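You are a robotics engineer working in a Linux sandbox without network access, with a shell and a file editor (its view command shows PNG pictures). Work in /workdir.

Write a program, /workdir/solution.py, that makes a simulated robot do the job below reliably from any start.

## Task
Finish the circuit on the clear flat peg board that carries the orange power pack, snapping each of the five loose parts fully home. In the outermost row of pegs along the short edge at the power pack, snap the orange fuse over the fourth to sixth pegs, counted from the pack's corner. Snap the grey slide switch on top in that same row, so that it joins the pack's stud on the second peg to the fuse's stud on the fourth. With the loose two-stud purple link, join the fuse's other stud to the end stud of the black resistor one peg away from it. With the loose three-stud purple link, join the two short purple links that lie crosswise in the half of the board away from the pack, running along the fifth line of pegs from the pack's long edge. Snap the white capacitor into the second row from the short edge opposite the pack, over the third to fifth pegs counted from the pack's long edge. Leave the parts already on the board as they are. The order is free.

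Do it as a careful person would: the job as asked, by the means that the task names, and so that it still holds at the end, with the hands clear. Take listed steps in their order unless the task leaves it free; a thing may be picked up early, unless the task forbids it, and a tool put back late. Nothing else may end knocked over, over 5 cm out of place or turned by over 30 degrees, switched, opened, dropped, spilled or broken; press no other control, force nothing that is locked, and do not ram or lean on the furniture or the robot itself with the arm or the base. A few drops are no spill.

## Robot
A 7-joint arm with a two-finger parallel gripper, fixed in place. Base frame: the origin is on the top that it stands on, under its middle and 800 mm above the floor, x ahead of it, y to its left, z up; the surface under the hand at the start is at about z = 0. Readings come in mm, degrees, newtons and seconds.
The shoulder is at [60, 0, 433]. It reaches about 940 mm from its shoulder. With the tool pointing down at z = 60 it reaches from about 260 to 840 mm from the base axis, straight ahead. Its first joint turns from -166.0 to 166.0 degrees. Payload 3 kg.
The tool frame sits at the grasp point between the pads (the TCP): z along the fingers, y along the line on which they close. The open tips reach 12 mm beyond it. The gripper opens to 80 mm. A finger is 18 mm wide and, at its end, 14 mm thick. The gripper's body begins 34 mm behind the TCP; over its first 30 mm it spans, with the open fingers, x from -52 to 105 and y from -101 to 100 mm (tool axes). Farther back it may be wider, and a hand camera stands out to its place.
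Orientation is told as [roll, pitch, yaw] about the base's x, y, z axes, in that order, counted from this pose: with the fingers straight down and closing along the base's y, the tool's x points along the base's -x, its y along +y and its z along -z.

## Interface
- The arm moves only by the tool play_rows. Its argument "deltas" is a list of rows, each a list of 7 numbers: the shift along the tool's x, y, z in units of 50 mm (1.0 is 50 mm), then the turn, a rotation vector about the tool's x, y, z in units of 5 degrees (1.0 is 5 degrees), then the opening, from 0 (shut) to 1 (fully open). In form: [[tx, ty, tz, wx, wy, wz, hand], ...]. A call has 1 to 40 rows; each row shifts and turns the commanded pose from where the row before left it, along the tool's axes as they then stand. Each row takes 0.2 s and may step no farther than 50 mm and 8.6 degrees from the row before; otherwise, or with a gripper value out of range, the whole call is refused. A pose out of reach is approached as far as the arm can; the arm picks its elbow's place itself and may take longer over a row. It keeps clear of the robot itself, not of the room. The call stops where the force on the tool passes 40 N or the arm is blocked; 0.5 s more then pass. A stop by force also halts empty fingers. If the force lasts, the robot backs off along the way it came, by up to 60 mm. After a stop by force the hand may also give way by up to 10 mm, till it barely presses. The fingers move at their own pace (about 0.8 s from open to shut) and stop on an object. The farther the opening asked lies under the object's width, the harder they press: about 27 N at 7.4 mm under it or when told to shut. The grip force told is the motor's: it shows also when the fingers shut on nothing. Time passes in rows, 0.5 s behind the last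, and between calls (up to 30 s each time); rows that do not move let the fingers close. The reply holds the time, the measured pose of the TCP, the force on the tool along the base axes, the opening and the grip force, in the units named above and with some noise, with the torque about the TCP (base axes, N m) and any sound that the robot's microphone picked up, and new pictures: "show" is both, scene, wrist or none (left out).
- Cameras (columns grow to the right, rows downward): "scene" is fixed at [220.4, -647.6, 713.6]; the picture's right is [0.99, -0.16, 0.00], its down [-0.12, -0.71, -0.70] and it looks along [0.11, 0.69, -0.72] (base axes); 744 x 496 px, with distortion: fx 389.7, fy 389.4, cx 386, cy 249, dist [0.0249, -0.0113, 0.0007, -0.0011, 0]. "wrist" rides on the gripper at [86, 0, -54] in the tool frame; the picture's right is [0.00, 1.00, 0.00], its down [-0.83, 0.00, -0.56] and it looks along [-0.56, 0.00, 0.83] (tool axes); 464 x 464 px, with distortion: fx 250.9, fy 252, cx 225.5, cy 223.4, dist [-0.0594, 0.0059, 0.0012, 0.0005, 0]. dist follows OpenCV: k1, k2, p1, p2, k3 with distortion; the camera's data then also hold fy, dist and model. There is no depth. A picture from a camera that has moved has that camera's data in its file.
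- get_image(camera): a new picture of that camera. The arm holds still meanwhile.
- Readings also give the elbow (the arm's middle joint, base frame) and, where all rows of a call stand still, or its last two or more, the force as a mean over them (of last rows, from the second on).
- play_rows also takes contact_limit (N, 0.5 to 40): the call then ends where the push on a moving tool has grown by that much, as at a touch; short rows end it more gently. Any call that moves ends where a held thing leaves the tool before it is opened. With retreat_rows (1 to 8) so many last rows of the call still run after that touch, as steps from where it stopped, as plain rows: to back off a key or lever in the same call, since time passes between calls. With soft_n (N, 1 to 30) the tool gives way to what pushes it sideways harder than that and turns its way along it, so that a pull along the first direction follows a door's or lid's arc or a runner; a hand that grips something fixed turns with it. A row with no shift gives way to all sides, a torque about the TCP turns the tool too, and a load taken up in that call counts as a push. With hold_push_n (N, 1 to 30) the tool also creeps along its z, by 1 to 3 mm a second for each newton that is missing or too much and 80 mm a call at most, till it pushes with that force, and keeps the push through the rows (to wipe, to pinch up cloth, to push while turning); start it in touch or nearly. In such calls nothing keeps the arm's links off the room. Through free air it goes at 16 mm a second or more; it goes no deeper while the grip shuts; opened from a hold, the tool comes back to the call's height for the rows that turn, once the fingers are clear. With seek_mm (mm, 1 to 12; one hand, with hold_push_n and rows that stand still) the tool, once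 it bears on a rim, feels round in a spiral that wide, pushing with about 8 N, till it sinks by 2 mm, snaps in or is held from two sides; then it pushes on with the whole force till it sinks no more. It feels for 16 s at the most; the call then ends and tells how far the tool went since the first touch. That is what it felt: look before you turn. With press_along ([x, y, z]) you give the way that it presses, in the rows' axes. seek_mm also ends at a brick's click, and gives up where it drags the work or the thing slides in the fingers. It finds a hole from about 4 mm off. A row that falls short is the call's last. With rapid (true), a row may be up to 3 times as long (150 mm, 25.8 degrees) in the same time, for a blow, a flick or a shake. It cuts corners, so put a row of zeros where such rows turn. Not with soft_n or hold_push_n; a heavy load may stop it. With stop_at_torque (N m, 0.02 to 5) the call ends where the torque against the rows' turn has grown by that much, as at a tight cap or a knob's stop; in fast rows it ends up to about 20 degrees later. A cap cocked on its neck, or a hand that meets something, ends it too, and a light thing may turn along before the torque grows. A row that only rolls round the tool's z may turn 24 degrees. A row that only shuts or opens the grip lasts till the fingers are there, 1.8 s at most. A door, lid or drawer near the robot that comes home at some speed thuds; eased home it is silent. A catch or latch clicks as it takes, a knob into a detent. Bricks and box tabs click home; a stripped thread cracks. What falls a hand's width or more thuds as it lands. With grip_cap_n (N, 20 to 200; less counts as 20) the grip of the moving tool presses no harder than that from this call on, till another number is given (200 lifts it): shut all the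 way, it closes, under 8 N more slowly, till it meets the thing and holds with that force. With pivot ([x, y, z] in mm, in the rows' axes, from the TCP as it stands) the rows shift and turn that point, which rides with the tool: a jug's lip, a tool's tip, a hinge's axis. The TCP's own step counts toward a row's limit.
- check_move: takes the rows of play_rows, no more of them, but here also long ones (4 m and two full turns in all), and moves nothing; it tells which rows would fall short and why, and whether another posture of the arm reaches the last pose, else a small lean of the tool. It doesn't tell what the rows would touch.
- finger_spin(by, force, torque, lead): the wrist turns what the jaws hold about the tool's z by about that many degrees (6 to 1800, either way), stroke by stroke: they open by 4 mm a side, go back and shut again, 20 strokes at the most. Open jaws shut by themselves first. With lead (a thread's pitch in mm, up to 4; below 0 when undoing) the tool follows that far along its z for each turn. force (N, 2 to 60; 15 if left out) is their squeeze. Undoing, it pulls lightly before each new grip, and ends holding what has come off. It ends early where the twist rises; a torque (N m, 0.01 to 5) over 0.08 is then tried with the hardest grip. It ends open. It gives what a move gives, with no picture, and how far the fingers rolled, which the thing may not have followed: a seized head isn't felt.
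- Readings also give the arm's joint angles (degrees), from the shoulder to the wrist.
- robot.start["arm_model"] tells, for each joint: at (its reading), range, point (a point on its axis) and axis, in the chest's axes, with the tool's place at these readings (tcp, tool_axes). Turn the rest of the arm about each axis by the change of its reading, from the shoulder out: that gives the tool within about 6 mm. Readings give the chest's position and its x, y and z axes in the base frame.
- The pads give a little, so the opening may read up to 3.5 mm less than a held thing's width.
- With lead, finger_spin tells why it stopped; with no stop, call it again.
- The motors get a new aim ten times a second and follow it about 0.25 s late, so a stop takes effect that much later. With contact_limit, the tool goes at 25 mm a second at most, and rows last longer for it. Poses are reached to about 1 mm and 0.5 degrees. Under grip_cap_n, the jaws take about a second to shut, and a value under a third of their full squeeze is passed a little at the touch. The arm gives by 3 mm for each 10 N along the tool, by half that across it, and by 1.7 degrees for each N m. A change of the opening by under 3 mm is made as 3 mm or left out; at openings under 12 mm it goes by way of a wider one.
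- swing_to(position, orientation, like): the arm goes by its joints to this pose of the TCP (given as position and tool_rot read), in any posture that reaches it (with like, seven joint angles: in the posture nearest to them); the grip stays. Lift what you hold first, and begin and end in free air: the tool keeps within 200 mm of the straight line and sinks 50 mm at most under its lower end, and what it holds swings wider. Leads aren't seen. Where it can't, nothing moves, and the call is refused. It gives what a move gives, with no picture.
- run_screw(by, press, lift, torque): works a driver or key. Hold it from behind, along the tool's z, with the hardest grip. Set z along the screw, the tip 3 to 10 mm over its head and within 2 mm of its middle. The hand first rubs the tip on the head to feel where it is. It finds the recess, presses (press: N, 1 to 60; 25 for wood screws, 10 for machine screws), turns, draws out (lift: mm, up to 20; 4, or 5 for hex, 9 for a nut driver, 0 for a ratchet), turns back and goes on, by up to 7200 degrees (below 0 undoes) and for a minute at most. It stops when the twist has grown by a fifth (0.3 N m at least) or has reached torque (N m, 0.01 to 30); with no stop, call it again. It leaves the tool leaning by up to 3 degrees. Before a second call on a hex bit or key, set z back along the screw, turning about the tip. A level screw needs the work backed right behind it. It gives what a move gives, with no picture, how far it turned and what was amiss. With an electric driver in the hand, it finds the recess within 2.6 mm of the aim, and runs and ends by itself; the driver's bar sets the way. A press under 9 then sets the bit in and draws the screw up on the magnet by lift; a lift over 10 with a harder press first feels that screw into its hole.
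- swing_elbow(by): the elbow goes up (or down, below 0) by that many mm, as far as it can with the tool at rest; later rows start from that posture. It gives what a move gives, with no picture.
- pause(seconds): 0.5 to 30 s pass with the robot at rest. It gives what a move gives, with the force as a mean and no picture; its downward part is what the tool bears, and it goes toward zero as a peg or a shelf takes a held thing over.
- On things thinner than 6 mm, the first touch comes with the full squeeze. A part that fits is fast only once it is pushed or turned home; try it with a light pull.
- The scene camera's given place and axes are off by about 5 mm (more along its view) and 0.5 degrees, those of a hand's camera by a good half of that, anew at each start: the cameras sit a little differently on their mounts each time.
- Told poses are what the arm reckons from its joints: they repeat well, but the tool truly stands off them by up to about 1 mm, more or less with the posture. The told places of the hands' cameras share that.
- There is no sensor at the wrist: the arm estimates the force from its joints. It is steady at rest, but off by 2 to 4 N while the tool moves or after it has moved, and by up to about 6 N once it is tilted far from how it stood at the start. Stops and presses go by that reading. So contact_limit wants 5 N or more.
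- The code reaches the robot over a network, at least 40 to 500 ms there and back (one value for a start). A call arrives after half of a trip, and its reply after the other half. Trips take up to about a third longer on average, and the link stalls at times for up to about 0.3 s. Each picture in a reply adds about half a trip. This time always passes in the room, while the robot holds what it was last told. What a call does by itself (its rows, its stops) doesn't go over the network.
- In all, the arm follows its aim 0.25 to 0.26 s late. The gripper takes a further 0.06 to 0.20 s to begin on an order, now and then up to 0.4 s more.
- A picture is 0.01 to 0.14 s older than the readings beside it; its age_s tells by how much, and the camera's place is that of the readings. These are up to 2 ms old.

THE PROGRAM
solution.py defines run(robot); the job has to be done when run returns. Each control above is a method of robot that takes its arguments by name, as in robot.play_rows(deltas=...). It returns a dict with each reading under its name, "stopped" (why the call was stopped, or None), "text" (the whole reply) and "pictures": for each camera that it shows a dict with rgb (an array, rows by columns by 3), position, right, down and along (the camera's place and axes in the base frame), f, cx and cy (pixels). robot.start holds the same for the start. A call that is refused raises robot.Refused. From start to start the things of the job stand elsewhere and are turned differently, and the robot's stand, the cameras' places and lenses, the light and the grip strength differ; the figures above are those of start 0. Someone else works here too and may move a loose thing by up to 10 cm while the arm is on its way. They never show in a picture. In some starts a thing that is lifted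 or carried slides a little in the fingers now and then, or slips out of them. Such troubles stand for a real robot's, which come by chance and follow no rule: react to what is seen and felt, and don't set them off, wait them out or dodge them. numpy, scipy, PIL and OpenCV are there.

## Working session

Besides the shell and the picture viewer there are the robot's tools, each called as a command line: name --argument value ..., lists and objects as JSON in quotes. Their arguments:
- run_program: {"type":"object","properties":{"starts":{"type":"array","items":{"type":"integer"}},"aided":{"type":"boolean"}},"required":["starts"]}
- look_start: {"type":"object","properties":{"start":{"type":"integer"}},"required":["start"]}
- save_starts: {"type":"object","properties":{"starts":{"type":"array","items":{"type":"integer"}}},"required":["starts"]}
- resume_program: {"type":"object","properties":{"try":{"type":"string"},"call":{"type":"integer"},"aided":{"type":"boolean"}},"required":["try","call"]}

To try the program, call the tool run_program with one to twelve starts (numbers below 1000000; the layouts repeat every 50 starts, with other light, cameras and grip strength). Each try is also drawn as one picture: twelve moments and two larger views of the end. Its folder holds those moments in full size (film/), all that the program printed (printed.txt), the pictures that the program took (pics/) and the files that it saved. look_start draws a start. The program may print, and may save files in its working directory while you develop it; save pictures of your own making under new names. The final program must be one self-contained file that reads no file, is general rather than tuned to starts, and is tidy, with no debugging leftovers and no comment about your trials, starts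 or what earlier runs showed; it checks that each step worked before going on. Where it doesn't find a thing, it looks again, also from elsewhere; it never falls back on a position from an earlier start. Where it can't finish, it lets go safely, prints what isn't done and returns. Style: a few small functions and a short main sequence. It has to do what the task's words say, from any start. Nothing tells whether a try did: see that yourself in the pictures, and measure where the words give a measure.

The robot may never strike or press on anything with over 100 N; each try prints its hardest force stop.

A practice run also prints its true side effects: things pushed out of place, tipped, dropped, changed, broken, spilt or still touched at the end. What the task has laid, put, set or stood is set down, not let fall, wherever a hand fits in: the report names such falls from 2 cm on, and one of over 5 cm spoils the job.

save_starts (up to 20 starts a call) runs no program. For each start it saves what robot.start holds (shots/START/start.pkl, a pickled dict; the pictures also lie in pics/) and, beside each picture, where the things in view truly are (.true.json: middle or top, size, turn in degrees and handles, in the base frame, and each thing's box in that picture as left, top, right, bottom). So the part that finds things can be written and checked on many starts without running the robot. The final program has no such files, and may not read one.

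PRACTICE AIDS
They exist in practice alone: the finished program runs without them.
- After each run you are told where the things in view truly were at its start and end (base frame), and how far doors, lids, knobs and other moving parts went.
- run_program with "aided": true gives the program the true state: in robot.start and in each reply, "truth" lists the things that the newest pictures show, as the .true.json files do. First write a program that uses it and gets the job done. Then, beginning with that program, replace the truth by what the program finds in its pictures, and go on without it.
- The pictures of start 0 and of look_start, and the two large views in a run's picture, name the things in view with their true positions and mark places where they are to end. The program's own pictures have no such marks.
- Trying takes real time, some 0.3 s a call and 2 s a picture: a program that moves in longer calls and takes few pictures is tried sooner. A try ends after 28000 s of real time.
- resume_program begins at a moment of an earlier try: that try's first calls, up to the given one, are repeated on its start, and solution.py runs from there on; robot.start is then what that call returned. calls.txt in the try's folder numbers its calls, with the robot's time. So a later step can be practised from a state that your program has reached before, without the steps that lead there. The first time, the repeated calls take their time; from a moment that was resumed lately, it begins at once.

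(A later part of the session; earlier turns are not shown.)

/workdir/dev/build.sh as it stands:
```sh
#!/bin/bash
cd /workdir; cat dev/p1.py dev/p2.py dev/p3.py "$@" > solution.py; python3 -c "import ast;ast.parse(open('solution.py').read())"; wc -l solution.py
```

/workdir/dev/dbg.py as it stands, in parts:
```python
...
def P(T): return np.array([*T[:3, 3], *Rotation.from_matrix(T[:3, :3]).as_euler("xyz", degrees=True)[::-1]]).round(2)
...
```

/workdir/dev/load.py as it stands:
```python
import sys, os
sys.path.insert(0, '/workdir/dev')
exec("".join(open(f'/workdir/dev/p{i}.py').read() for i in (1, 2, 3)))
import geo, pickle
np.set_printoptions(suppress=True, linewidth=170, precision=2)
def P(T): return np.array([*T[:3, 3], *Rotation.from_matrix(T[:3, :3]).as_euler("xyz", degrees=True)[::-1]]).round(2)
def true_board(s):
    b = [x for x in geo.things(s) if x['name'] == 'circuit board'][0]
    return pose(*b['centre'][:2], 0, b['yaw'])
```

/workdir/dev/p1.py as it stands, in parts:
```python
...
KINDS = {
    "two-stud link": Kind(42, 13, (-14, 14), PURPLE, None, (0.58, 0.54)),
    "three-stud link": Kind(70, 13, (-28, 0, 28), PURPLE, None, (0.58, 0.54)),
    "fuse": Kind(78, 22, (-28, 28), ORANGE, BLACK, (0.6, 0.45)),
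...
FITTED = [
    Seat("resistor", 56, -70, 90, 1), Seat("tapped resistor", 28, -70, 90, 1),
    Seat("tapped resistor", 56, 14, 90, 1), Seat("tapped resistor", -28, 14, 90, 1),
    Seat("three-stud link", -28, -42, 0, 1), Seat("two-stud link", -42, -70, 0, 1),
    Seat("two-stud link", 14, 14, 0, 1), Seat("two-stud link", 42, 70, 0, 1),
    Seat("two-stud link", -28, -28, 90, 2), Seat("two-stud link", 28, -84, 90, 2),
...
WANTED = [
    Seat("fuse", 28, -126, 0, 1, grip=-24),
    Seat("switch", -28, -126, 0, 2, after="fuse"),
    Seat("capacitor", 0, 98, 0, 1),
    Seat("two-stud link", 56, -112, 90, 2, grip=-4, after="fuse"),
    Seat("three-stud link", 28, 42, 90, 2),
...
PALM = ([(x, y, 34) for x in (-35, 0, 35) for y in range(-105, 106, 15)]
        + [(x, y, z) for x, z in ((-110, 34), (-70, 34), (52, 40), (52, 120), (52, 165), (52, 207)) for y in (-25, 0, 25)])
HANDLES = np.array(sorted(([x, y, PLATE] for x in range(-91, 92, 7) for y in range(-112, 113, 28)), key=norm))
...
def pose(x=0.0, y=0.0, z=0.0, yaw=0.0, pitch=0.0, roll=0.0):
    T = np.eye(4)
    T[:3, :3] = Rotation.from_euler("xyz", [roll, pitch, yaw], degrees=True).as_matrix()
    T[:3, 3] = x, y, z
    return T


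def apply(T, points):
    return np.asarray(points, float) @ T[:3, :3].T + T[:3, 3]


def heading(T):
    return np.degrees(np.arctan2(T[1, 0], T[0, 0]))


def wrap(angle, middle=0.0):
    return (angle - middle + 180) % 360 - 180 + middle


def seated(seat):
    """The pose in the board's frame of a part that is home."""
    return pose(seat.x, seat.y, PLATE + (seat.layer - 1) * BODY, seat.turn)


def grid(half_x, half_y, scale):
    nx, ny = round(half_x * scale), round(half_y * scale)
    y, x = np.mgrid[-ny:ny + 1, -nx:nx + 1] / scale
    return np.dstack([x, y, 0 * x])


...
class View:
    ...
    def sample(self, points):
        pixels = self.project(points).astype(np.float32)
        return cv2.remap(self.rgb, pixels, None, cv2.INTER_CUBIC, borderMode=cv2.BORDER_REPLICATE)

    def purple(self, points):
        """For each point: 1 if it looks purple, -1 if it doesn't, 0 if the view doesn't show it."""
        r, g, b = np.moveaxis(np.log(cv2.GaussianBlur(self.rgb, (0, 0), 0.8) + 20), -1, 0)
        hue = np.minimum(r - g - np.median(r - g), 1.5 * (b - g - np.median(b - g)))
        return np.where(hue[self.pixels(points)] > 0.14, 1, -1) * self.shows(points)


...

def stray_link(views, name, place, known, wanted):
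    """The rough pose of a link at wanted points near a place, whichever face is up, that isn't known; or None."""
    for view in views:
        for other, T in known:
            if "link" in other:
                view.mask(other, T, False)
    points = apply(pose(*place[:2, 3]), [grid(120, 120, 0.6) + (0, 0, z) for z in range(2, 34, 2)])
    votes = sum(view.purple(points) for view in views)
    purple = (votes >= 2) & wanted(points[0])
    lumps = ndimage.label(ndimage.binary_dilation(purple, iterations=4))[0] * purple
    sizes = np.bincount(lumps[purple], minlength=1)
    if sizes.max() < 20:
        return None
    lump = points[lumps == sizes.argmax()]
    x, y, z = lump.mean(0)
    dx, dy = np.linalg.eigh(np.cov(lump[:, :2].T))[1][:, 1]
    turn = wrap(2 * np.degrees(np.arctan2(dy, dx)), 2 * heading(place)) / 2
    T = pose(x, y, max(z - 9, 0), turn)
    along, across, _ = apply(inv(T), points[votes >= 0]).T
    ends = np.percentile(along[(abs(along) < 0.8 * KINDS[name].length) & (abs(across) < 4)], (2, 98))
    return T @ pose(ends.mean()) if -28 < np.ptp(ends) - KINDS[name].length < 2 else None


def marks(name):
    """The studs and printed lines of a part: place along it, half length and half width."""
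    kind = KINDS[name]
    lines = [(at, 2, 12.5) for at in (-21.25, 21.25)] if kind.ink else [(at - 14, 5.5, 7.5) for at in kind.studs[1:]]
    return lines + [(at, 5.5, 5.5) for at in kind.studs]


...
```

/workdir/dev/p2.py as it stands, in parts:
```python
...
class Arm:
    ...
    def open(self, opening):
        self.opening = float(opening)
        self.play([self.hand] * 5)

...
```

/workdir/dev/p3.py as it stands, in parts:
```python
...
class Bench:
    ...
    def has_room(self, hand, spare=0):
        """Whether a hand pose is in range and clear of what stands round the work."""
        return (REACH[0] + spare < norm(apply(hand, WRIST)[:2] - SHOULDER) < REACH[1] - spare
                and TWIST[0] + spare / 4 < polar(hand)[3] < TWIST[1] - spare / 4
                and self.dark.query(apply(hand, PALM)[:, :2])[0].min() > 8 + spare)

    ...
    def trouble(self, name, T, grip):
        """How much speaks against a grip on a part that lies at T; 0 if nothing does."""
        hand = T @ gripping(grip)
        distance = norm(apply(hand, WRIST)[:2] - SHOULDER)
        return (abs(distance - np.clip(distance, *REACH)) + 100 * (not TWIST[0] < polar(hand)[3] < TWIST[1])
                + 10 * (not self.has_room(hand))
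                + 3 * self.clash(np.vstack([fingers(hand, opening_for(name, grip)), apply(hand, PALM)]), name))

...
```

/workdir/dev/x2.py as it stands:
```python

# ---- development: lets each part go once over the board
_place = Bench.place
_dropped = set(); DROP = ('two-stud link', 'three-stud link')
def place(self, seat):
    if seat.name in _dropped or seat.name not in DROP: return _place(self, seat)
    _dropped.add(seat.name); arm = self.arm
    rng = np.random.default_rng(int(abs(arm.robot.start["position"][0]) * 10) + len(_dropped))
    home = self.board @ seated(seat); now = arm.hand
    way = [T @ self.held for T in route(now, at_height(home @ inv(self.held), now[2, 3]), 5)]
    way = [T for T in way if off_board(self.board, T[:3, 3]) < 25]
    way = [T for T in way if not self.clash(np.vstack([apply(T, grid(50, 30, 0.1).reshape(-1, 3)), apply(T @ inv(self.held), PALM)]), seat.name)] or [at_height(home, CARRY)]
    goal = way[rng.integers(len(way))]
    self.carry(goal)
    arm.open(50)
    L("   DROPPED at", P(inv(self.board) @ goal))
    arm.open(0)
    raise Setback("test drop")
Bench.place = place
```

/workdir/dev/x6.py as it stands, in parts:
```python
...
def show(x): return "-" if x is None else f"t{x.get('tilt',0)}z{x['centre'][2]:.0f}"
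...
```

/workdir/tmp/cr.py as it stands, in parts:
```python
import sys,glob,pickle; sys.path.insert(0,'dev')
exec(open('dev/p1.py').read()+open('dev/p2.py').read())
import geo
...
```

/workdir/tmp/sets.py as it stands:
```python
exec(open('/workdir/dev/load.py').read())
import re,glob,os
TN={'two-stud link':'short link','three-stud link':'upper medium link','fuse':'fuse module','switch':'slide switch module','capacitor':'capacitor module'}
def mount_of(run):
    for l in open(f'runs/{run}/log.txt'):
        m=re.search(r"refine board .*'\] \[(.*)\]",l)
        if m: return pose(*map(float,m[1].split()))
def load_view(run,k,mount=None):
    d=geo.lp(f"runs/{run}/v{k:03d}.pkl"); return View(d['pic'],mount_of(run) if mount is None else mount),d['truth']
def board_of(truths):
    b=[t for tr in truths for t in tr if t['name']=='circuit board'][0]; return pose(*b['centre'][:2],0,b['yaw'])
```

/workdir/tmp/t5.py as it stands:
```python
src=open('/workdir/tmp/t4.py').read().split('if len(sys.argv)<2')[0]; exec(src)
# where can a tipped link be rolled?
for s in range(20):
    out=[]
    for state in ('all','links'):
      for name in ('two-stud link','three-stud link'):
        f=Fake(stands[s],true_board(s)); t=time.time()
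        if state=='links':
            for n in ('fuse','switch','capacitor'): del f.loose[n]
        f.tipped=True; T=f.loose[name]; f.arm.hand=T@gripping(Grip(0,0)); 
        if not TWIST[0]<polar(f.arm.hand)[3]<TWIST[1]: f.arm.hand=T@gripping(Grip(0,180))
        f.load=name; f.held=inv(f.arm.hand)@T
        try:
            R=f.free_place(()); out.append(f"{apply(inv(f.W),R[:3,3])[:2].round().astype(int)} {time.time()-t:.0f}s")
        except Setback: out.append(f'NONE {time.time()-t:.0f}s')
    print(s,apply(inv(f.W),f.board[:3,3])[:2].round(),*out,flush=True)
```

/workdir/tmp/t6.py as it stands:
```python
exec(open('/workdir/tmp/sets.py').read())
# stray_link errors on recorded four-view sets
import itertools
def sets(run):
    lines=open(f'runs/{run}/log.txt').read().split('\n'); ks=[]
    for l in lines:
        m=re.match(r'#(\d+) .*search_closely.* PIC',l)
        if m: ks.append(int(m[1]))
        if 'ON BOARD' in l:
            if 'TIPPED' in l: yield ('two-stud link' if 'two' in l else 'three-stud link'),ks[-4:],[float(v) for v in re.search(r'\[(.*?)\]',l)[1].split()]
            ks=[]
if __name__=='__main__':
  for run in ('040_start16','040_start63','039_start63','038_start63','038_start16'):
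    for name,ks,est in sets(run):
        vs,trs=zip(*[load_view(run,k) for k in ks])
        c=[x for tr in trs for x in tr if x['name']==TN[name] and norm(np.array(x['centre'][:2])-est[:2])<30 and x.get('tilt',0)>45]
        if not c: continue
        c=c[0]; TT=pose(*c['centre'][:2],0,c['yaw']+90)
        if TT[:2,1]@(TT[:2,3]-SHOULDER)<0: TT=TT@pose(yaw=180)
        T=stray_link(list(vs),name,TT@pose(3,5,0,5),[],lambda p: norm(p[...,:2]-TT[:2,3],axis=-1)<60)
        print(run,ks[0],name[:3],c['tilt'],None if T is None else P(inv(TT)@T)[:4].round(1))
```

```bash
cd /workdir; cat > tmp/show.py <<'E'
exec(open('/workdir/tmp/sets.py').read())
# show.py run k x y : four rectified views round a place, with purple masks
def strip(run,k,x,y,z=14,half=45,sc=3.3):
    ims=[];ms=[]
    for j in range(4):
        v,tr=load_view(run,k+2*j); pts=apply(pose(x,y,z),grid(half,half,sc))[::-1]
        ims.append(v.sample(pts)); ms.append(np.dstack([(v.purple(pts)+1)*127]*3))
    return np.hstack(ims),np.hstack(ms)
if __name__=='__main__':
    a=sys.argv[1:]; rows=[]
    while a:
        rows+=strip(a[0],int(a[1]),float(a[2]),float(a[3])); a=a[4:]
    cv2.imwrite('tmp/a.png',np.vstack(rows).clip(0,255).astype(np.uint8)[...,::-1])
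E
for r in 045_start9 045_start113 045_start116; do grep -n "search_closely.*PIC" runs/$r/log.txt | cut -d' ' -f1 | cut -d: -f2 | tr '\n' ' ' | cut -c1-200; echo; done
```

```text
#116 #118 #120 #122 #197 #199 #201 #203 #256 #258 #260 #262 #313 #315 #317 #319 #372 #374 #376 #378 #429 #431 #433 #435 #488 #490 #492 #494 #545 #547 #549 #551 #639 #641 #643 #645 #661 #663 #665 #667 

#160 #162 #164 #166 #171 #173 #175 #177 #180 #182 #184 #186 #198 #200 #202 #204 #214 #216 #218 #220 #225 #227 #229 #231 #241 #243 #245 #247 #277 #279 #281 #283 #299 #301 #303 #305 

#72 #74 #76 #78 #121 #123 #125 #127 #166 #168 #170 #172 #190 #192 #194 #196 #232 #234 #236 #238 #275 #277 #279 #281 #350 #352 #354 #356 #423 #425 #427 #429 #498 #500 #502 #504 #571 #573 #575 #577 #646
```

```bash
cd /workdir; python3 tmp/show.py 045_start9 197 453 -377 045_start116 275 587 174
```

```text
(no output)
```

View /workdir/tmp/a.png

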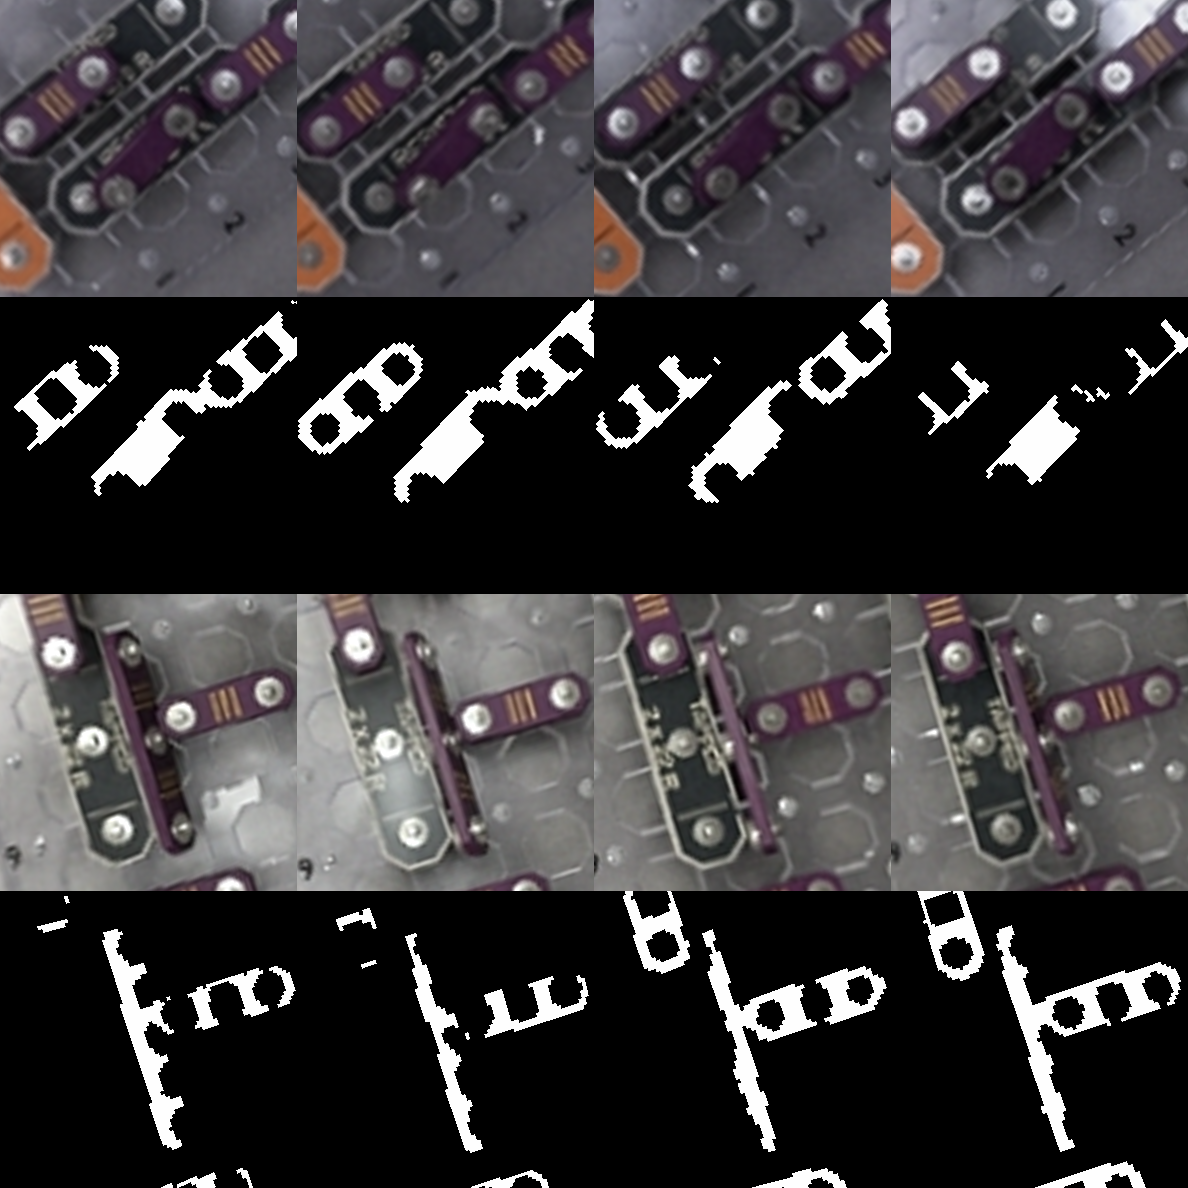

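```bash
cd /workdir; cat > tmp/t9.py <<'E'
exec(open('/workdir/tmp/sets.py').read())
import inspect
src=open('dev/p1.py').read(); f=src[src.index('def stray_link'):src.index('def marks')]
exec(f.replace('    if sizes.max() < 20','    print("sizes",np.sort(sizes)[::-1][:4])\n    if sizes.max() < 20').replace('    return T @ pose(ends.mean())','    print("T",P(T)[:4],"ends",ends)\n    return T @ pose(ends.mean())'))
for run,k,name,xy,done in (('045_start9',197,'two-stud link',(453,-377),3),('045_start116',275,'three-stud link',(587,174),4),('045_start113',160,'two-stud link',(538,485),3),('045_start9',639,'three-stud link',(511,-267),3)):
    vs,trs=zip(*[load_view(run,k+2*j) for j in range(4)]); B=board_of(trs)
    known=[(s.name,B@seated(s)) for s in FITTED+WANTED[:done]]
    T=stray_link(list(vs),name,pose(xy[0]+10,xy[1]-5),known,lambda p: p[...,0]>-1e9)
    print(run,xy,None if T is None else P(T)[:4])
E
python3 tmp/t9.py; python3 dev/L.py 045_start9 688 718 | cut -c1-200
```

```text
sizes [1564    0]
T [ 452.98 -376.12    7.46   50.38] ends [-18.59  32.63]
045_start9 (453, -377) None
sizes [1049    0]
T [585.56 172.77   5.37 -73.82] ends [-36.98  54.62]
045_start116 (587, 174) None
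sizes [1150    0]
T [537.16 483.42   5.88 -58.3 ] ends [-16.96  18.2 ]
045_start113 (538, 485) [537.49 482.89   5.88 -58.3 ]
sizes [1885 1344    0]
T [ 515.19 -264.17    5.87   45.93] ends [-42.66  18.58]
045_start9 (511, -267) [ 506.81 -272.82    5.87   45.93]
 refine board [ 473.78 -286.45 0. -51.22 0. 0. ] [8/8] 
 refine board [ 474.37 -286.3 0. -51.18 0. 0. ] [10/10] 
 refine board [ 474.37 -286.3 0. -51.18 0. 0. ] [0/0] 
 refine board [ 474.2 -287.4 0. -50.83 0. 0. ] [37/38] 
 ON BOARD three-stud link [581.7 -48.2 4.3 83.2 0. ] rel [-118. 234. 4. 134.] TIPPED
 ROLL three-stud link [581.7 -48.2 0. -6.8]
#690 roll_over/approach/travel/move t1343.8 [587.4 -48.8 94.4] [-0.2 50.0 -7.0] F [-2.0 -2.9 3.6] w 80.0 0.1 
#691 roll_over/approach/travel/move t1345.1 [587.5 -48.8 30.2] [-0.1 50.0 -7.0] F [-1.9 -2.4 3.5] w 80.0 0.0 
#692 fetch/roll_over/roll_over/touch t1348.8 [578.0 -46.7 30.1] [-0.1 49.9 -7.0] F [-2.7 -1.8 3.7] w 80.0 0.2 stopped in row 10: the arm was blocked (hand on something ou
#693 fetch/roll_over/roll_over/open t1351.4 [578.0 -46.7 29.9] [-0.1 49.9 -7.0] F [-2.8 -2.0 3.7] w 0.0 20.1 
#694 fetch/roll_over/roll_over/open t1353.7 [578.0 -46.7 29.8] [-0.1 49.9 -7.0] F [-2.8 -2.0 3.6] w 80.0 0.0 
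!! SETBACK the three-stud link isnt held by its ends
 refine board [ 474.37 -287.23 0. -50.81 0. 0. ] [37/38] 
 refine board [ 474.37 -287.23 0. -50.81 0. 0. ] [0/0] 
 refine board [ 474.47 -286.2 0. -51.15 0. 0. ] [9/9] 
 refine board [ 473.99 -286.41 0. -51.32 0. 0. ] [8/8] 
 ON BOARD three-stud link [582.3 -50.4 4.2 82.8 0. ] rel [-117. 232. 4. 134.] TIPPED
 ROLL three-stud link [582.3 -50.4 0. -7.2]
#709 roll_over/approach/travel/move t1384.9 [577.1 -49.6 95.1] [0.4 -23.7 -7.4] F [-0.6 1.7 -0.3] w 80.0 0.0 
#710 roll_over/approach/travel/move t1386.2 [575.7 -49.2 29.6] [-0.1 -24.2 -7.2] F [-0.6 2.8 -1.2] w 80.0 0.1 
#711 fetch/roll_over/roll_over/touch t1390.0 [577.7 -49.3 16.1] [-0.1 -24.2 -7.2] F [2.1 1.9 -1.1] w 80.0 0.1 
#712 fetch/roll_over/roll_over/open t1391.9 [577.7 -49.4 16.1] [-0.1 -24.3 -7.2] F [1.9 1.9 -1.2] w 69.2 25.9 
#713 roll_over/travel/rise/move t1393.0 [577.6 -49.4 34.3] [-0.1 -24.3 -7.2] F [0.7 2.7 -2.3] w 69.2 25.8 
#714 roll_over/roll_over/travel/move t1396.2 [588.0 -51.2 35.2] [-0.1 50.3 -7.3] F [-0.5 -1.0 3.0] w 69.2 25.8 
#715 roll_over/roll_over/travel/move t1398.2 [579.5 -53.1 34.2] [-0.1 50.2 -7.2] F [0.5 -3.3 2.7] w 69.2 25.8 stopped in row 2: the arm was blocked (hand on something out
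!! SETBACK stopped in row 2: the arm was blocked (hand on something outside)
!! SETBACK there is no room for the three-stud link
```

```bash
cd /workdir; python3 - <<'E'
def sub(f,a,b):
    s=open(f).read(); assert s.count(a)==1,(a,s.count(a)); open(f,'w').write(s.replace(a,b))
sub('dev/p1.py','''    votes = sum(view.purple(points) for view in views)
    purple = (votes >= 2) & wanted(points[0])
''','''    votes = np.array([view.purple(points) for view in views])
    purple = (votes.sum(0) >= 2) & wanted(points[0])
''')
sub('dev/p1.py','points[votes >= 0]','points[(votes > 0).sum(0) >= 2]')
sub('dev/p1.py','((-110, 34), (-70, 34), (52, 40), (52, 120), (52, 165), (52, 207))','((-110, 34), (-70, 34), (52, 40), (52, 150), (52, 210), (52, 270))')
sub('dev/p3.py','''                + 10 * (not self.has_room(hand))
''','''                + 100 * (not self.has_room(hand))
''')
E
python3 tmp/t9.py; python3 tmp/t6.py | awk '{print $3,$4,$5,$6,$7}' | tr '\n' ';'; python3 tmp/t4.py > tmp/t4c.out & python3 tmp/t5.py; wait; diff <(sed 's/ (.s)//' tmp/t4b.out) <(sed 's/ (.s)//' tmp/t4c.out)
```

```text
sizes [1564    0]
T [ 452.98 -376.12    7.46   50.38] ends [-19.43  17.49]
045_start9 (453, -377) [ 452.36 -376.87    7.46   50.38]
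sizes [1049    0]
T [585.56 172.77   5.37 -73.82] ends [-32.85  31.95]
045_start116 (587, 174) [585.44 173.2    5.37 -73.82]
sizes [1150    0]
T [537.16 483.42   5.88 -58.3 ] ends [-16.96  18.2 ]
045_start113 (538, 485) [537.49 482.89   5.88 -58.3 ]
sizes [1885 1344    0]
T [ 515.19 -264.17    5.87   45.93] ends [-20.25  18.66]
045_start9 (511, -267) None
two 155 [-1.9 1.1 3.4;two 90 [-0.3 -0.4 0.4;thr 155 [-3.1 0.2 4.2;thr 155 [0.8 0.1 3.7;thr 155 [-0.1 0. 3.8;thr 90 [-0.9 -0.8 0.7;two 155 [-2. -1. 4.;two 155 [ 1.8 -1.2;two 155 [ 1.2 -1.9;two 155 [-1.6 0.7 3.8;two 155 [ 0.3 -0.5;two 155 [ 1.3 -1.3;two 155 [-2.4 -0.6 3.2;two 90 [-0.7 -0.2 1.9;two 90 [-0.8 -0.2 1.4;two 155 [-0.4 -1. 3.;two 155 [ 1.7 -0.9;two 155 [-0.6 -0.8 3.7;two 90 [ 0.3 -0.6;thr 155 [-1.7 0.2 4.3;thr 90 [-0. -0.5 0.;two 155 [0.6 1.2 2.4;two 90 [-0.2 0.5 0.;thr 155 [ 0.4 -0.1;thr 90 [-1.3 -0.7 1.;0 [ 457. -135.] [460 320] 1s [520 280] 2s [540 170] 1s [540 170] 1s
1 [ 516. -108.] [ 290 -130] 1s [ 290 -130] 0s [ 290 -130] 1s [ 290 -130] 0s
2 [ 608. -116.] [420 260] 1s [420 260] 1s [470 200] 1s [490 170] 1s
3 [479. -44.] [270  70] 0s [256 -36] 0s [270  70] 0s [256 -36] 0s
4 [ 606. -244.] [390 -20] 1s [ 330 -100] 0s [390 -20] 1s [ 330 -100] 0s
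5 [ 451. -237.] [320  40] 0s [270 -50] 0s [320  40] 0s [270 -50] 0s
6 [ 367. -235.] [270  70] 0s [260 -20] 0s [270  70] 0s [260 -20] 0s
7 [ 352. -227.] [350 270] 1s [330 280] 3s [410 220] 1s [520  70] 1s
8 [ 457. -242.] [330  20] 0s [280 -50] 0s [330  20] 0s [280 -50] 0s
9 [ 474. -287.] [460 320] 2s [520 280] 2s [540 170] 1s [550 140] 2s
10 [ 541. -258.] [454 296] 2s NONE 2s [525 155] 1s [532 141] 2s
11 [ 448. -262.] [320  40] 0s [270 -50] 0s [320  40] 0s [270 -50] 0s
12 [583.  -9.] [440 290] 1s [440 290] 1s [490 220] 1s [510 190] 1s
13 [ 510. -179.] [420  40] 1s [420  10] 1s [420  40] 1s [420  10] 1s
14 [ 408. -239.] [270  70] 0s [242 -64] 0s [270  70] 0s [242 -64] 0s
15 [ 517. -243.] [454 296] 2s NONE 2s [525 155] 1s [532 141] 1s
16 [619. -47.] [320 210] 1s [270 220] 2s [400 130] 1s [420 110] 1s
17 [ 502. -105.] [440 290] 1s [440 290] 2s [490 220] 1s [540 120] 1s
18 [ 464. -114.] [284  56] 0s [263 -43] 0s [284  56] 0s [263 -43] 0s
19 [ 522. -138.] [440 290] 1s [440 290] 2s [490 220] 1s [540 120] 1s
```

```bash
cd /workdir; sed -i 's/if -28 < np.ptp(ends) - KINDS\[name\].length < 2 else/if 0.4 < np.ptp(ends) \/ KINDS[name].length < 1.1 else/' dev/p1.py; python3 tmp/t9.py | grep start; dev/build.sh dev/x2.py dev/dbg.py
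```

```text
045_start9 (453, -377) [ 452.36 -376.87    7.46   50.38]
045_start116 (587, 174) [585.44 173.2    5.37 -73.82]
045_start113 (538, 485) [537.49 482.89   5.88 -58.3 ]
045_start9 (511, -267) [ 514.63 -264.74    5.87   45.93]
1214 solution.py
```

run_program --starts '[9,116,51,58,62,67]' --aided true

```text
start 9: the program ran to its end; ended at 1111 s after 577 calls; force stops 0; side effects: link d tipped; link f tipped; link d was pushed out of place; link i was pushed out of place; link g was pushed out of place; work board was pushed out of place; picture: runs/046_start9/film.png
truly, at the start (base frame, mm): circuit board middle [474.0, -287.0, 4.0], turned -51.0 degrees; fuse module middle [480.0, 170.0, 5.0], turned -90.0 degrees; capacitor module middle [560.0, 170.0, 6.0], turned -90.0 degrees; main switch middle [400.0, 173.0, 12.0], slid to 0.0 (shut 0.0, open 6.0); slide switch module middle [400.0, 170.0, 5.0], turned -90.0 degrees; short link middle [803.0, -12.0, 110.0], turned -90.0 degrees; short link middle [270.0, 70.0, 5.0], turned -90.0 degrees; short link middle [803.0, -40.0, 110.0], turned -90.0 degrees; medium link middle [781.0, 72.0, 43.0], turned -90.0 degrees; red led module middle [815.0, -68.0, 150.0], turned -90.0 degrees; upper medium link middle [270.0, -50.0, 5.0], turned -90.0 degrees; tapped resistor middle [467.0, -257.0, 10.0], turned -51.0 degrees; short link middle [555.0, -276.0, 10.0], turned -51.0 degrees; short link middle [435.0, -283.0, 17.0], turned -51.0 degrees; jack plug middle [363.0, -273.0, 35.0], turned -51.0 degrees; short link middle [494.0, -289.0, 10.0], turned -51.0 degrees
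truly, at the end (base frame, mm): circuit board middle [499.0, -324.0, 4.0], turned -85.0 degrees; short link middle [462.0, -501.0, 5.0], turned -39.0 degrees; resistor module middle [433.0, -386.0, 10.0], turned -83.0 degrees; short link middle [392.0, -391.0, 17.0], turned -84.0 degrees; short link middle [421.0, -369.0, 18.0], turned 20.0 degrees; tapped resistor middle [518.0, -379.0, 10.0], turned -85.0 degrees; tapped resistor middle [431.0, -359.0, 11.0], turned -86.0 degrees; fuse module middle [376.0, -364.0, 10.0], turned -85.0 degrees; short link middle [572.0, -360.0, 10.0], turned -85.0 degrees; short link middle [468.0, -299.0, 17.0], turned -85.0 degrees; upper medium link middle [536.0, -318.0, 9.0], turned 97.0 degrees; lower medium link middle [454.0, -300.0, 10.0], turned -85.0 degrees; main switch middle [370.0, -305.0, 25.0], slid to 0.0 (shut 0.0, open 6.0); slide switch module middle [371.0, -308.0, 17.0], turned -85.0 degrees; tapped resistor middle [510.0, -295.0, 10.0], turned -85.0 degrees; short link middle [425.0, -289.0, 10.0], turned -85.0 degrees
truly, parts that move: main switch slides from 0 (shut) to 6 (open) mm: 0 at the start, 0 to 0 on the way, 0 at the end
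# 88 Setback: stopped in row 11: the held thing left the tool; the commanded pose is now the measured one
# 231 Setback: test drop
# 249 Setback: the two-stud link isn't in the fingers
# 295 Setback: the board has moved
# 309 Setback: the fingers met something beside the two-stud link
# 354 Setback: the board has moved
# 437 Setback: test drop
# 453 Setback: the fingers met something beside the three-stud link
# 494 Setback: the three-stud link isn't where it was expected
# 509 Setback: the three-stud link isn't where it was expected
# 526 Setback: the three-stud link isn't where it was expected
# 541 Setback: the three-stud link isn't where it was expected
# 558 Setback: the three-stud link isn't where it was expected
# 573 Setback: the three-stud link isn't where it was expected
Snapped home: the fuse.
Snapped home: the switch.
Snapped home: the capacitor.
Snapped home: the two-stud link.
Not done: the three-stud link isn't snapped home.

start 116: the program ran to its end; ended at 703 s after 419 calls; force stops 0; side effects: none; picture: runs/046_start116/film.png
truly, at the start (base frame, mm): circuit board middle [619.0, 203.0, 4.0], turned -164.0 degrees; short link middle [270.0, 320.0, 5.0], turned -90.0 degrees; main switch middle [400.0, 423.0, 12.0], slid to 0.0 (shut 0.0, open 6.0); slide switch module middle [400.0, 420.0, 5.0], turned -90.0 degrees; upper medium link middle [270.0, 200.0, 5.0], turned -90.0 degrees; fuse module middle [480.0, 420.0, 5.0], turned -90.0 degrees; resistor module middle [546.0, 255.0, 10.0], turned -164.0 degrees; capacitor module middle [560.0, 420.0, 6.0], turned -90.0 degrees; short link middle [569.0, 276.0, 17.0], turned -164.0 degrees; tapped resistor middle [573.0, 263.0, 10.0], turned -164.0 degrees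; short link middle [557.0, 215.0, 17.0], turned -164.0 degrees; tapped resistor middle [569.0, 174.0, 10.0], turned -164.0 degrees; short link middle [640.0, 282.0, 10.0], turned -164.0 degrees; lower medium link middle [634.0, 251.0, 10.0], turned -164.0 degrees; short link middle [609.0, 186.0, 10.0], turned -164.0 degrees; short link middle [638.0, 238.0, 17.0], turned -164.0 degrees
truly, at the end (base frame, mm): circuit board middle [620.0, 205.0, 4.0], turned -164.0 degrees; upper medium link middle [604.0, 157.0, 17.0], turned -163.0 degrees; short link middle [610.0, 188.0, 10.0], turned -164.0 degrees; short link middle [598.0, 126.0, 10.0], turned -164.0 degrees; tapped resistor middle [569.0, 177.0, 10.0], turned -164.0 degrees; short link middle [558.0, 217.0, 17.0], turned -164.0 degrees; tapped resistor middle [650.0, 199.0, 10.0], turned -164.0 degrees; capacitor module middle [646.0, 111.0, 10.0], turned -164.0 degrees; short link middle [639.0, 240.0, 17.0], turned -164.0 degrees; lower medium link middle [635.0, 253.0, 10.0], turned -164.0 degrees; tapped resistor middle [574.0, 265.0, 10.0], turned -164.0 degrees; resistor module middle [547.0, 257.0, 10.0], turned -164.0 degrees; short link middle [570.0, 278.0, 17.0], turned -164.0 degrees; short link middle [641.0, 284.0, 10.0], turned -164.0 degrees; jack plug middle [676.0, 301.0, 35.0], turned -164.0 degrees; short link middle [535.0, 298.0, 17.0], turned -164.0 degrees
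truly, parts that move: main switch slides from 0 (shut) to 6 (open) mm: 0 at the start, 0 to 0 on the way, 0 at the end
# 180 Setback: test drop
# 266 Setback: test drop
Snapped home: the fuse.
Snapped home: the switch.
Snapped home: the capacitor.
Snapped home: the two-stud link.
Snapped home: the three-stud link.

start 51: the program ran to its end; ended at 726 s after 470 calls; force stops 0; side effects: none; picture: runs/046_start51/film.png
truly, at the start (base frame, mm): circuit board middle [458.0, 516.0, 4.0], turned 175.0 degrees; slide switch module middle [180.0, 400.0, 5.0], turned 0.0 degrees; fuse module middle [180.0, 480.0, 5.0], turned 0.0 degrees; capacitor module middle [180.0, 560.0, 6.0], turned 0.0 degrees; short link middle [280.0, 270.0, 5.0], turned 0.0 degrees
truly, at the end (base frame, mm): circuit board middle [467.0, 522.0, 4.0], turned 174.0 degrees; jack plug middle [555.0, 589.0, 35.0], turned 174.0 degrees; short link middle [498.0, 546.0, 17.0], turned 174.0 degrees; tapped resistor middle [493.0, 505.0, 10.0], turned 174.0 degrees; lead middle [574.0, 620.0, 43.0]; upper medium link middle [434.0, 483.0, 17.0], turned -6.0 degrees; lower medium link middle [499.0, 560.0, 10.0], turned 174.0 degrees; short link middle [451.0, 509.0, 10.0], turned 174.0 degrees; capacitor module middle [456.0, 424.0, 10.0], turned 174.0 degrees; short link middle [516.0, 587.0, 10.0], turned 174.0 degrees; power pack middle [547.0, 612.0, 16.0], turned 174.0 degrees; short link middle [417.0, 457.0, 10.0], turned 174.0 degrees; short link middle [414.0, 556.0, 17.0], turned 174.0 degrees; tapped resistor middle [409.0, 514.0, 10.0], turned 174.0 degrees; main switch middle [511.0, 643.0, 25.0], slid to 0.0 (shut 0.0, open 6.0); short link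 middle [448.0, 608.0, 17.0], turned 174.0 degrees
truly, parts that move: main switch slides from 0 (shut) to 6 (open) mm: 0 at the start, 0 to 0 on the way, 0 at the end
# 87 Setback: test drop
# 323 Setback: the switch didn't snap home
# 387 Setback: test drop
Snapped home: the fuse.
Snapped home: the switch.
Snapped home: the capacitor.
Snapped home: the two-stud link.
Snapped home: the three-stud link.

start 58: the program ran to its end; ended at 573 s after 368 calls; force stops 0; side effects: none; picture: runs/046_start58/film.png
truly, at the start (base frame, mm): circuit board middle [592.0, 557.0, 4.0], turned -171.0 degrees; fuse module middle [180.0, 580.0, 5.0], turned 0.0 degrees; slide switch module middle [180.0, 500.0, 5.0], turned 0.0 degrees; capacitor module middle [180.0, 660.0, 6.0], turned 0.0 degrees; short link middle [280.0, 370.0, 5.0], turned 0.0 degrees
truly, at the end (base frame, mm): circuit board middle [596.0, 557.0, 4.0], turned -174.0 degrees; upper medium link middle [573.0, 512.0, 17.0], turned 6.0 degrees; short link middle [563.0, 482.0, 10.0], turned -174.0 degrees; capacitor module middle [607.0, 459.0, 10.0], turned -175.0 degrees; short link middle [584.0, 541.0, 10.0], turned -174.0 degrees; tapped resistor middle [626.0, 546.0, 10.0], turned -174.0 degrees; tapped resistor middle [542.0, 537.0, 10.0], turned -174.0 degrees; short link middle [621.0, 588.0, 17.0], turned -174.0 degrees; short link middle [538.0, 578.0, 17.0], turned -174.0 degrees; lower medium link middle [619.0, 602.0, 10.0], turned -174.0 degrees; jack plug middle [668.0, 642.0, 35.0], turned -174.0 degrees; short link middle [559.0, 637.0, 17.0], turned -174.0 degrees; tapped resistor middle [561.0, 623.0, 10.0], turned -174.0 degrees; resistor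 module middle [533.0, 620.0, 10.0], turned -174.0 degrees; short link middle [630.0, 631.0, 10.0], turned -174.0 degrees; lead middle [679.0, 676.0, 43.0]
truly, parts that move: main switch slides from 0 (shut) to 6 (open) mm: 0 at the start, 0 to 0 on the way, 0 at the end
# 88 Setback: test drop
# 284 Setback: test drop
Snapped home: the fuse.
Snapped home: the switch.
Snapped home: the capacitor.
Snapped home: the two-stud link.
Snapped home: the three-stud link.

start 62: the program ran to its end; ended at 908 s after 435 calls; force stops 1, the hardest at 40 N; side effects: none; picture: runs/046_start62/film.png
truly, at the start (base frame, mm): circuit board middle [583.0, 41.0, 4.0], turned 91.0 degrees; main switch middle [400.0, 223.0, 12.0], slid to 0.0 (shut 0.0, open 6.0); fuse module middle [480.0, 220.0, 5.0], turned -90.0 degrees; short link middle [513.0, 82.0, 10.0], turned 91.0 degrees; slide switch module middle [400.0, 220.0, 5.0], turned -90.0 degrees; tapped resistor middle [568.0, 97.0, 10.0], turned 91.0 degrees; capacitor module middle [560.0, 220.0, 6.0], turned -90.0 degrees; short link middle [569.0, 55.0, 10.0], turned 91.0 degrees; short link middle [610.0, 97.0, 17.0], turned 91.0 degrees; tapped resistor middle [569.0, 13.0, 10.0], turned 91.0 degrees; short link middle [270.0, 120.0, 5.0], turned -90.0 degrees; short link middle [611.0, 13.0, 17.0], turned 91.0 degrees; resistor module middle [652.0, 98.0, 10.0], turned 91.0 degrees; tapped resistor middle [653.0, 70.0, 10.0], turned 91.0 degrees; short link middle [667.0, 70.0, 17.0], turned 91.0 degrees; lower medium link middle [625.0, 13.0, 10.0], turned 91.0 degrees
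truly, at the end (base frame, mm): circuit board middle [579.0, 41.0, 4.0], turned 92.0 degrees; upper medium link middle [536.0, 67.0, 17.0], turned -88.0 degrees; short link middle [565.0, 54.0, 10.0], turned 92.0 degrees; short link middle [508.0, 80.0, 10.0], turned 92.0 degrees; tapped resistor middle [566.0, 12.0, 10.0], turned 92.0 degrees; capacitor module middle [481.0, 37.0, 10.0], turned 93.0 degrees; short link middle [608.0, 14.0, 17.0], turned 92.0 degrees; tapped resistor middle [563.0, 96.0, 10.0], turned 92.0 degrees; short link middle [605.0, 98.0, 17.0], turned 92.0 degrees; lower medium link middle [622.0, 14.0, 10.0], turned 92.0 degrees; jack plug middle [659.0, -37.0, 35.0], turned 92.0 degrees; short link middle [662.0, 72.0, 17.0], turned 92.0 degrees; tapped resistor middle [648.0, 71.0, 10.0], turned 92.0 degrees; short link middle [651.0, 1.0, 10.0], turned 92.0 degrees; resistor module middle [647.0, 99.0, 10.0], turned 92.0 degrees; lead middle [692.0, -51.0, 43.0]
truly, parts that move: main switch slides from 0 (shut) to 6 (open) mm: 0 at the start, 0 to 0 on the way, 0 at the end
# 108 Setback: test drop
# 299 Setback: test drop
# 315 Setback: the fingers met something beside the two-stud link
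# 333 Setback: the fingers met something beside the two-stud link
# 349 Setback: the fingers met something beside the two-stud link
# 367 Setback: the fingers met something beside the two-stud link
# 383 Setback: the fingers met something beside the two-stud link
# 401 Setback: the fingers met something beside the two-stud link
# 417 Setback: the fingers met something beside the two-stud link
Snapped home: the fuse.
Snapped home: the switch.
Snapped home: the capacitor.
Not done: the two-stud link isn't snapped home.
Snapped home: the three-stud link.

start 67: the program ran to its end; ended at 591 s after 390 calls; force stops 0; side effects: none; picture: runs/046_start67/film.png
truly, at the start (base frame, mm): circuit board middle [502.0, -55.0, 4.0], turned -99.0 degrees; short link middle [565.0, -108.0, 10.0], turned -99.0 degrees; tapped resistor middle [507.0, -113.0, 10.0], turned -99.0 degrees; short link middle [466.0, -106.0, 17.0], turned -99.0 degrees; short link middle [514.0, -71.0, 10.0], turned -99.0 degrees; tapped resistor middle [520.0, -30.0, 10.0], turned -99.0 degrees; resistor module middle [424.0, -99.0, 10.0], turned -99.0 degrees; short link middle [479.0, -23.0, 17.0], turned -99.0 degrees; tapped resistor middle [428.0, -72.0, 10.0], turned -99.0 degrees; short link middle [415.0, -70.0, 17.0], turned -99.0 degrees; lower medium link middle [465.0, -21.0, 10.0], turned -99.0 degrees; short link middle [439.0, -3.0, 10.0], turned -99.0 degrees; jack plug middle [439.0, 36.0, 35.0], turned -99.0 degrees; power pack middle [416.0, 29.0, 16.0], turned -99.0 degrees; lead middle [409.0, 56.0, 43.0]; red led module middle [815.0, -18.0, 150.0], turned -90.0 degrees
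truly, at the end (base frame, mm): circuit board middle [508.0, -47.0, 4.0], turned -101.0 degrees; upper medium link middle [544.0, -83.0, 17.0], turned 79.0 degrees; short link middle [568.0, -102.0, 10.0], turned -101.0 degrees; short link middle [519.0, -64.0, 10.0], turned -101.0 degrees; tapped resistor middle [511.0, -105.0, 10.0], turned -101.0 degrees; short link middle [470.0, -97.0, 17.0], turned -101.0 degrees; capacitor module middle [604.0, -66.0, 10.0], turned -101.0 degrees; tapped resistor middle [527.0, -23.0, 10.0], turned -101.0 degrees; short link middle [485.0, -15.0, 17.0], turned -101.0 degrees; lower medium link middle [472.0, -12.0, 10.0], turned -101.0 degrees; tapped resistor middle [434.0, -62.0, 10.0], turned -101.0 degrees; resistor module middle [428.0, -89.0, 10.0], turned -101.0 degrees; short link middle [420.0, -59.0, 17.0], turned -101.0 degrees; short link middle [447.0, 7.0, 10.0], turned -101.0 degrees; jack plug middle [447.0, 46.0, 35.0], turned -101.0 degrees; short link middle [387.0, -81.0, 17.0], turned -102.0 degrees
truly, parts that move: main switch slides from 0 (shut) to 6 (open) mm: 0 at the start, 0 to 0 on the way, 0 at the end
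# 187 Setback: test drop
# 240 Setback: the board has moved
# 323 Setback: test drop
Snapped home: the fuse.
Snapped home: the switch.
Snapped home: the capacitor.
Snapped home: the two-stud link.
Snapped home: the three-stud link.
```

```bash
cd /workdir; for r in 046_start9 046_start62; do echo == $r; python3 dev/L.py $r | cut -c1-170 | uniq | head -36; done
```

```text
== 046_start9
#88 place/carry/travel/move t166.9 [463.1 -139.8 86.3] [-0.1 -0.2 113.5] F [-0.4 0.9 -0.2] w 0.0 20.0 stopped in row 11: the held thing left the tool
!! SETBACK stopped in row 11: the held thing left the tool
 ON BOARD switch [471.4 -90.9 -0.5 110.2 -0.1] rel [-155. 121. -1. 161.] 
 ON BOARD capacitor [560.8 170. -0.6 90.2 -0.4] rel [-303. 354. -1. 141.] 
 DROPPED at [ 41.41 -75.29 30.2 98.35 -0.01 0.01]
!! SETBACK test drop
 ON BOARD two-stud link [ 445. -367.4 11.9 49.7 0.1] rel [ 43. -73. 12. 101.] 
!! SETBACK the two-stud link isnt in the fingers
 ON BOARD two-stud link [ 509.6 -316.9 4.6 112.2 -0. ] rel [ 44. 9. 5. 163.] 
#269 move_aside/pick/pick/move t510.7 [504.8 -302.7 45.2] [0.0 32.0 111.9] F [-1.5 0.6 -0.8] w 12.5 26.0 heard: pop
 DROP-TRUTH short [485.0 -273.0 19.0] t90
!! SETBACK the board has moved
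 ON BOARD two-stud link [ 443.6 -372.8 11.8 22.2 0.5] rel [ 41. -68. 12. 90.] 
!! SETBACK the fingers met something beside the two-stud link
 DROP-TRUTH short [485.0 -274.0 19.0] t90
 ON BOARD two-stud link [ 443.2 -373.1 12. 22.2 0.6] rel [ 41. -68. 12. 90.] 
#328 move_aside/pick/pick/open t631.3 [443.4 -373.5 25.6] [-0.3 0.3 -18.0] F [-0.6 1.4 2.0] w 12.5 26.5 mean force: [-0.19 1.59 2.18] heard: pop pop pop
 DROP-TRUTH short [509.0 -286.0 15.0] t165
!! SETBACK the board has moved
 ON BOARD two-stud link [ 529.3 -147.2 -0.8 143.8 0.6] rel [-173. 47. -1. -132.] 
 DROP-TRUTH short [509.0 -285.0 14.0] t165
 DROPPED at [23.07 41.39 29.5 89.92 0. -0. ]
!! SETBACK test drop
 DROP-TRUTH upper [536.0 -319.0 9.0] t155 short [509.0 -285.0 14.0] t165
 ON BOARD three-stud link [ 473.8 -402.4 3.1 50.8 -18. ] rel [ 75. -32. 3. 135.] 
 PICK three-stud link (-18 0 0 40) trouble 13.6
#453 move_aside/pick/pick/touch t842.9 [462.5 -417.2 19.3] [0.0 21.9 51.0] F [-1.1 -1.0 2.0] w 21.0 0.1 TOUCH20 heard: pop pop
!! SETBACK the fingers met something beside the three-stud link
 DROP-TRUTH upper [536.0 -318.0 9.0] t155 short [509.0 -285.0 14.0] t165
 ON BOARD three-stud link [ 473.9 -402. 3.6 50.8 -18.3] rel [ 75. -32. 4. 135.] 
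 PICK three-stud link (27 0 0 12) trouble 15.9
 DROP-TRUTH upper [536.0 -318.0 9.0] t155
 ON BOARD three-stud link [ 453.8 -511.7 -0.6 51.3 0.2] rel [182. -63. -1. 136.] 
!! SETBACK the three-stud link isnt where it was expected
 ON BOARD three-stud link [ 453.6 -511.8 -0.5 51.3 0.4] rel [182. -63. -0. 136.] 
!! SETBACK the three-stud link isnt where it was expected
== 046_start62
 ON BOARD capacitor [558.8 220. 0.1 90. -0.2] rel [179. 21. 0. -1.] 
#60 place/place/release/open t162.3 [486.2 41.1 19.5] [-0.2 0.2 -88.6] F [-0.4 1.1 5.1] w 26.6 0.5 stopped in row 1: the force on the tool passed its limit at 40 N (the r
 DROPPED at [-2.35 57.61 30.2 89.94 0.03 0. ]
!! SETBACK test drop
 ON BOARD three-stud link [524.5 39.4 7.6 0.8 6.8] rel [ -2. 58. 8. -90.] 
 ON BOARD three-stud link [ 524.8 -100.2 -0. 0.8 -0.2] rel [-142. 59. -0. -90.] 
 DROPPED at [ 71.24 -92.48 29.2 89.86 -0.02 0.01]
!! SETBACK test drop
 ON BOARD two-stud link [607.2 117.8 5.1 -0.9 0.8] rel [ 74. -93. 5. -93.] 
 PICK two-stud link (-15 0 0 0) trouble 12.1
!! SETBACK the fingers met something beside the two-stud link
 ON BOARD two-stud link [607.2 118. 5.1 -1. 0.3] rel [ 75. -93. 5. -93.] 
 PICK two-stud link (-3 180 0 12) trouble 14.3
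!! SETBACK the fingers met something beside the two-stud link
 ON BOARD two-stud link [607.5 118.1 5. -0.7 -0.2] rel [ 75. -93. 5. -92.] 
 PICK two-stud link (15 0 0 12) trouble 14.5
!! SETBACK the fingers met something beside the two-stud link
 ON BOARD two-stud link [609.3 117.7 1.6 1.8 -0. ] rel [ 74. -95. 2. -90.] 
 PICK two-stud link (0 0 -40 0) trouble 22.8
!! SETBACK the fingers met something beside the two-stud link
 ON BOARD two-stud link [609.2 117.7 1.8 1.8 0.1] rel [ 74. -95. 2. -90.] 
 PICK two-stud link (0 180 -20 12) trouble 24.3
!! SETBACK the fingers met something beside the two-stud link
 ON BOARD two-stud link [609.3 117.6 1.6 1.6 -0.1] rel [ 74. -95. 2. -90.] 
 PICK two-stud link (6 0 0 12) trouble 26.7
!! SETBACK the fingers met something beside the two-stud link
 ON BOARD two-stud link [609.3 117.7 1.6 1.6 -0.1] rel [ 74. -95. 2. -90.] 
 PICK two-stud link (-12 0 0 0) trouble 22.9
!! SETBACK the fingers met something beside the two-stud link
```

```bash
cd /workdir; python3 dev/L.py 046_start9 240 272 | grep -v "refine board" | cut -c1-170; cat > tmp/tl.py <<'E'
exec(open('/workdir/tmp/sets.py').read())
# tl.py run k : links in the board's frame that aren't at a fitted place, by the truth of four views
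run=sys.argv[1]
for k in map(int,sys.argv[2:]):
    trs=[load_view(run,k+2*j)[1] for j in range(4) if os.path.exists(f'runs/{run}/v{k+2*j:03d}.pkl')]; B=board_of(trs); seen=set()
    for tr in trs:
        for x in tr:
            if 'link' in x['name'] or 'resistor' in x['name']:
                p=apply(inv(B),x['centre']); key=(x['name'],)+tuple(x['centre'])
                if key not in seen and norm(p[:2])<220 and not any(norm(p[:2]-(s.x,s.y))<2.5 and abs(p[2]-(10 if s.layer==1 else 17))<1.5 for s in FITTED): print(k,x['name'],p.round(),round(wrap(x['yaw']+90-heading(B))),x.get('tilt'))
                seen.add(key)
E
python3 tmp/tl.py 046_start9 236 254 300
```

```text
 ON BOARD two-stud link [ 445. -367.4 11.9 49.7 0.1] rel [ 43. -73. 12. 101.] 
#244 pick/approach/travel/move t437.1 [444.6 -367.2 95.7] [0.0 -0.1 9.4] F [0.5 0.7 0.4] w 53.2 0.1 
#245 pick/approach/travel/move t438.5 [445.3 -367.6 70.5] [0.0 -0.1 9.9] F [2.5 0.0 0.2] w 53.2 0.0 
#246 move_aside/pick/pick/move t439.7 [445.0 -367.1 50.8] [-0.1 -0.1 9.4] F [0.0 1.5 1.0] w 53.2 0.0 
#247 move_aside/pick/pick/touch t445.5 [445.0 -367.5 26.1] [0.0 0.4 9.9] F [-0.1 -0.2 0.4] w 53.2 0.1 
#248 move_aside/pick/pick/open t452.0 [445.0 -367.2 26.0] [0.0 0.4 10.1] F [-0.1 -0.7 0.5] w 26.5 25.9 
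#249 move_aside/pick/pick/open t454.1 [445.0 -367.2 25.9] [0.0 0.4 9.6] F [0.2 -0.6 -0.5] w 53.2 0.1 
!! SETBACK the two-stud link isnt in the fingers
 ON BOARD two-stud link [ 509.6 -316.9 4.6 112.2 -0. ] rel [ 44. 9. 5. 163.] 
#264 pick/approach/travel/move t499.6 [495.1 -280.5 94.9] [0.2 31.9 112.1] F [-0.7 -0.1 -1.6] w 21.2 0.1 
#265 pick/approach/travel/move t500.9 [494.0 -281.0 58.5] [-0.2 32.1 112.3] F [0.7 -1.2 -0.2] w 21.2 0.0 
#266 move_aside/pick/pick/move t502.0 [499.1 -290.1 40.8] [0.0 32.0 112.4] F [0.7 1.0 -1.2] w 21.2 0.1 
#267 move_aside/pick/pick/touch t507.7 [504.2 -303.0 19.8] [0.0 32.0 111.9] F [0.1 0.1 -1.8] w 21.2 0.2 
#268 move_aside/pick/pick/open t509.6 [504.2 -303.0 19.8] [0.0 32.0 111.9] F [0.0 -0.1 -1.5] w 12.5 25.9 
#269 move_aside/pick/pick/move t510.7 [504.8 -302.7 45.2] [0.0 32.0 111.9] F [-1.5 0.6 -0.8] w 12.5 26.0 heard: pop
#270 lay_aside/carry/travel/move t512.5 [594.5 -393.3 45.7] [0.0 32.0 111.9] F [-0.8 0.7 0.0] w 12.5 25.9 
#271 fetch/move_aside/lay_aside/move t513.6 [594.4 -392.2 26.8] [0.0 32.0 111.9] F [-1.1 0.2 -0.8] w 12.5 25.9 
#272 fetch/move_aside/lay_aside/touch t517.0 [594.7 -392.1 15.4] [0.0 32.0 111.9] F [0.5 -0.6 0.1] w 12.5 25.7 TOUCH14 
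236 short link [ 43. -73.  17.] -79 0
254 short link [ 42. -68.  17.] -90 0
300 short link [-36.   8.  19.] 51 90
300 short link [ 41. -68.  17.] -90 0
```

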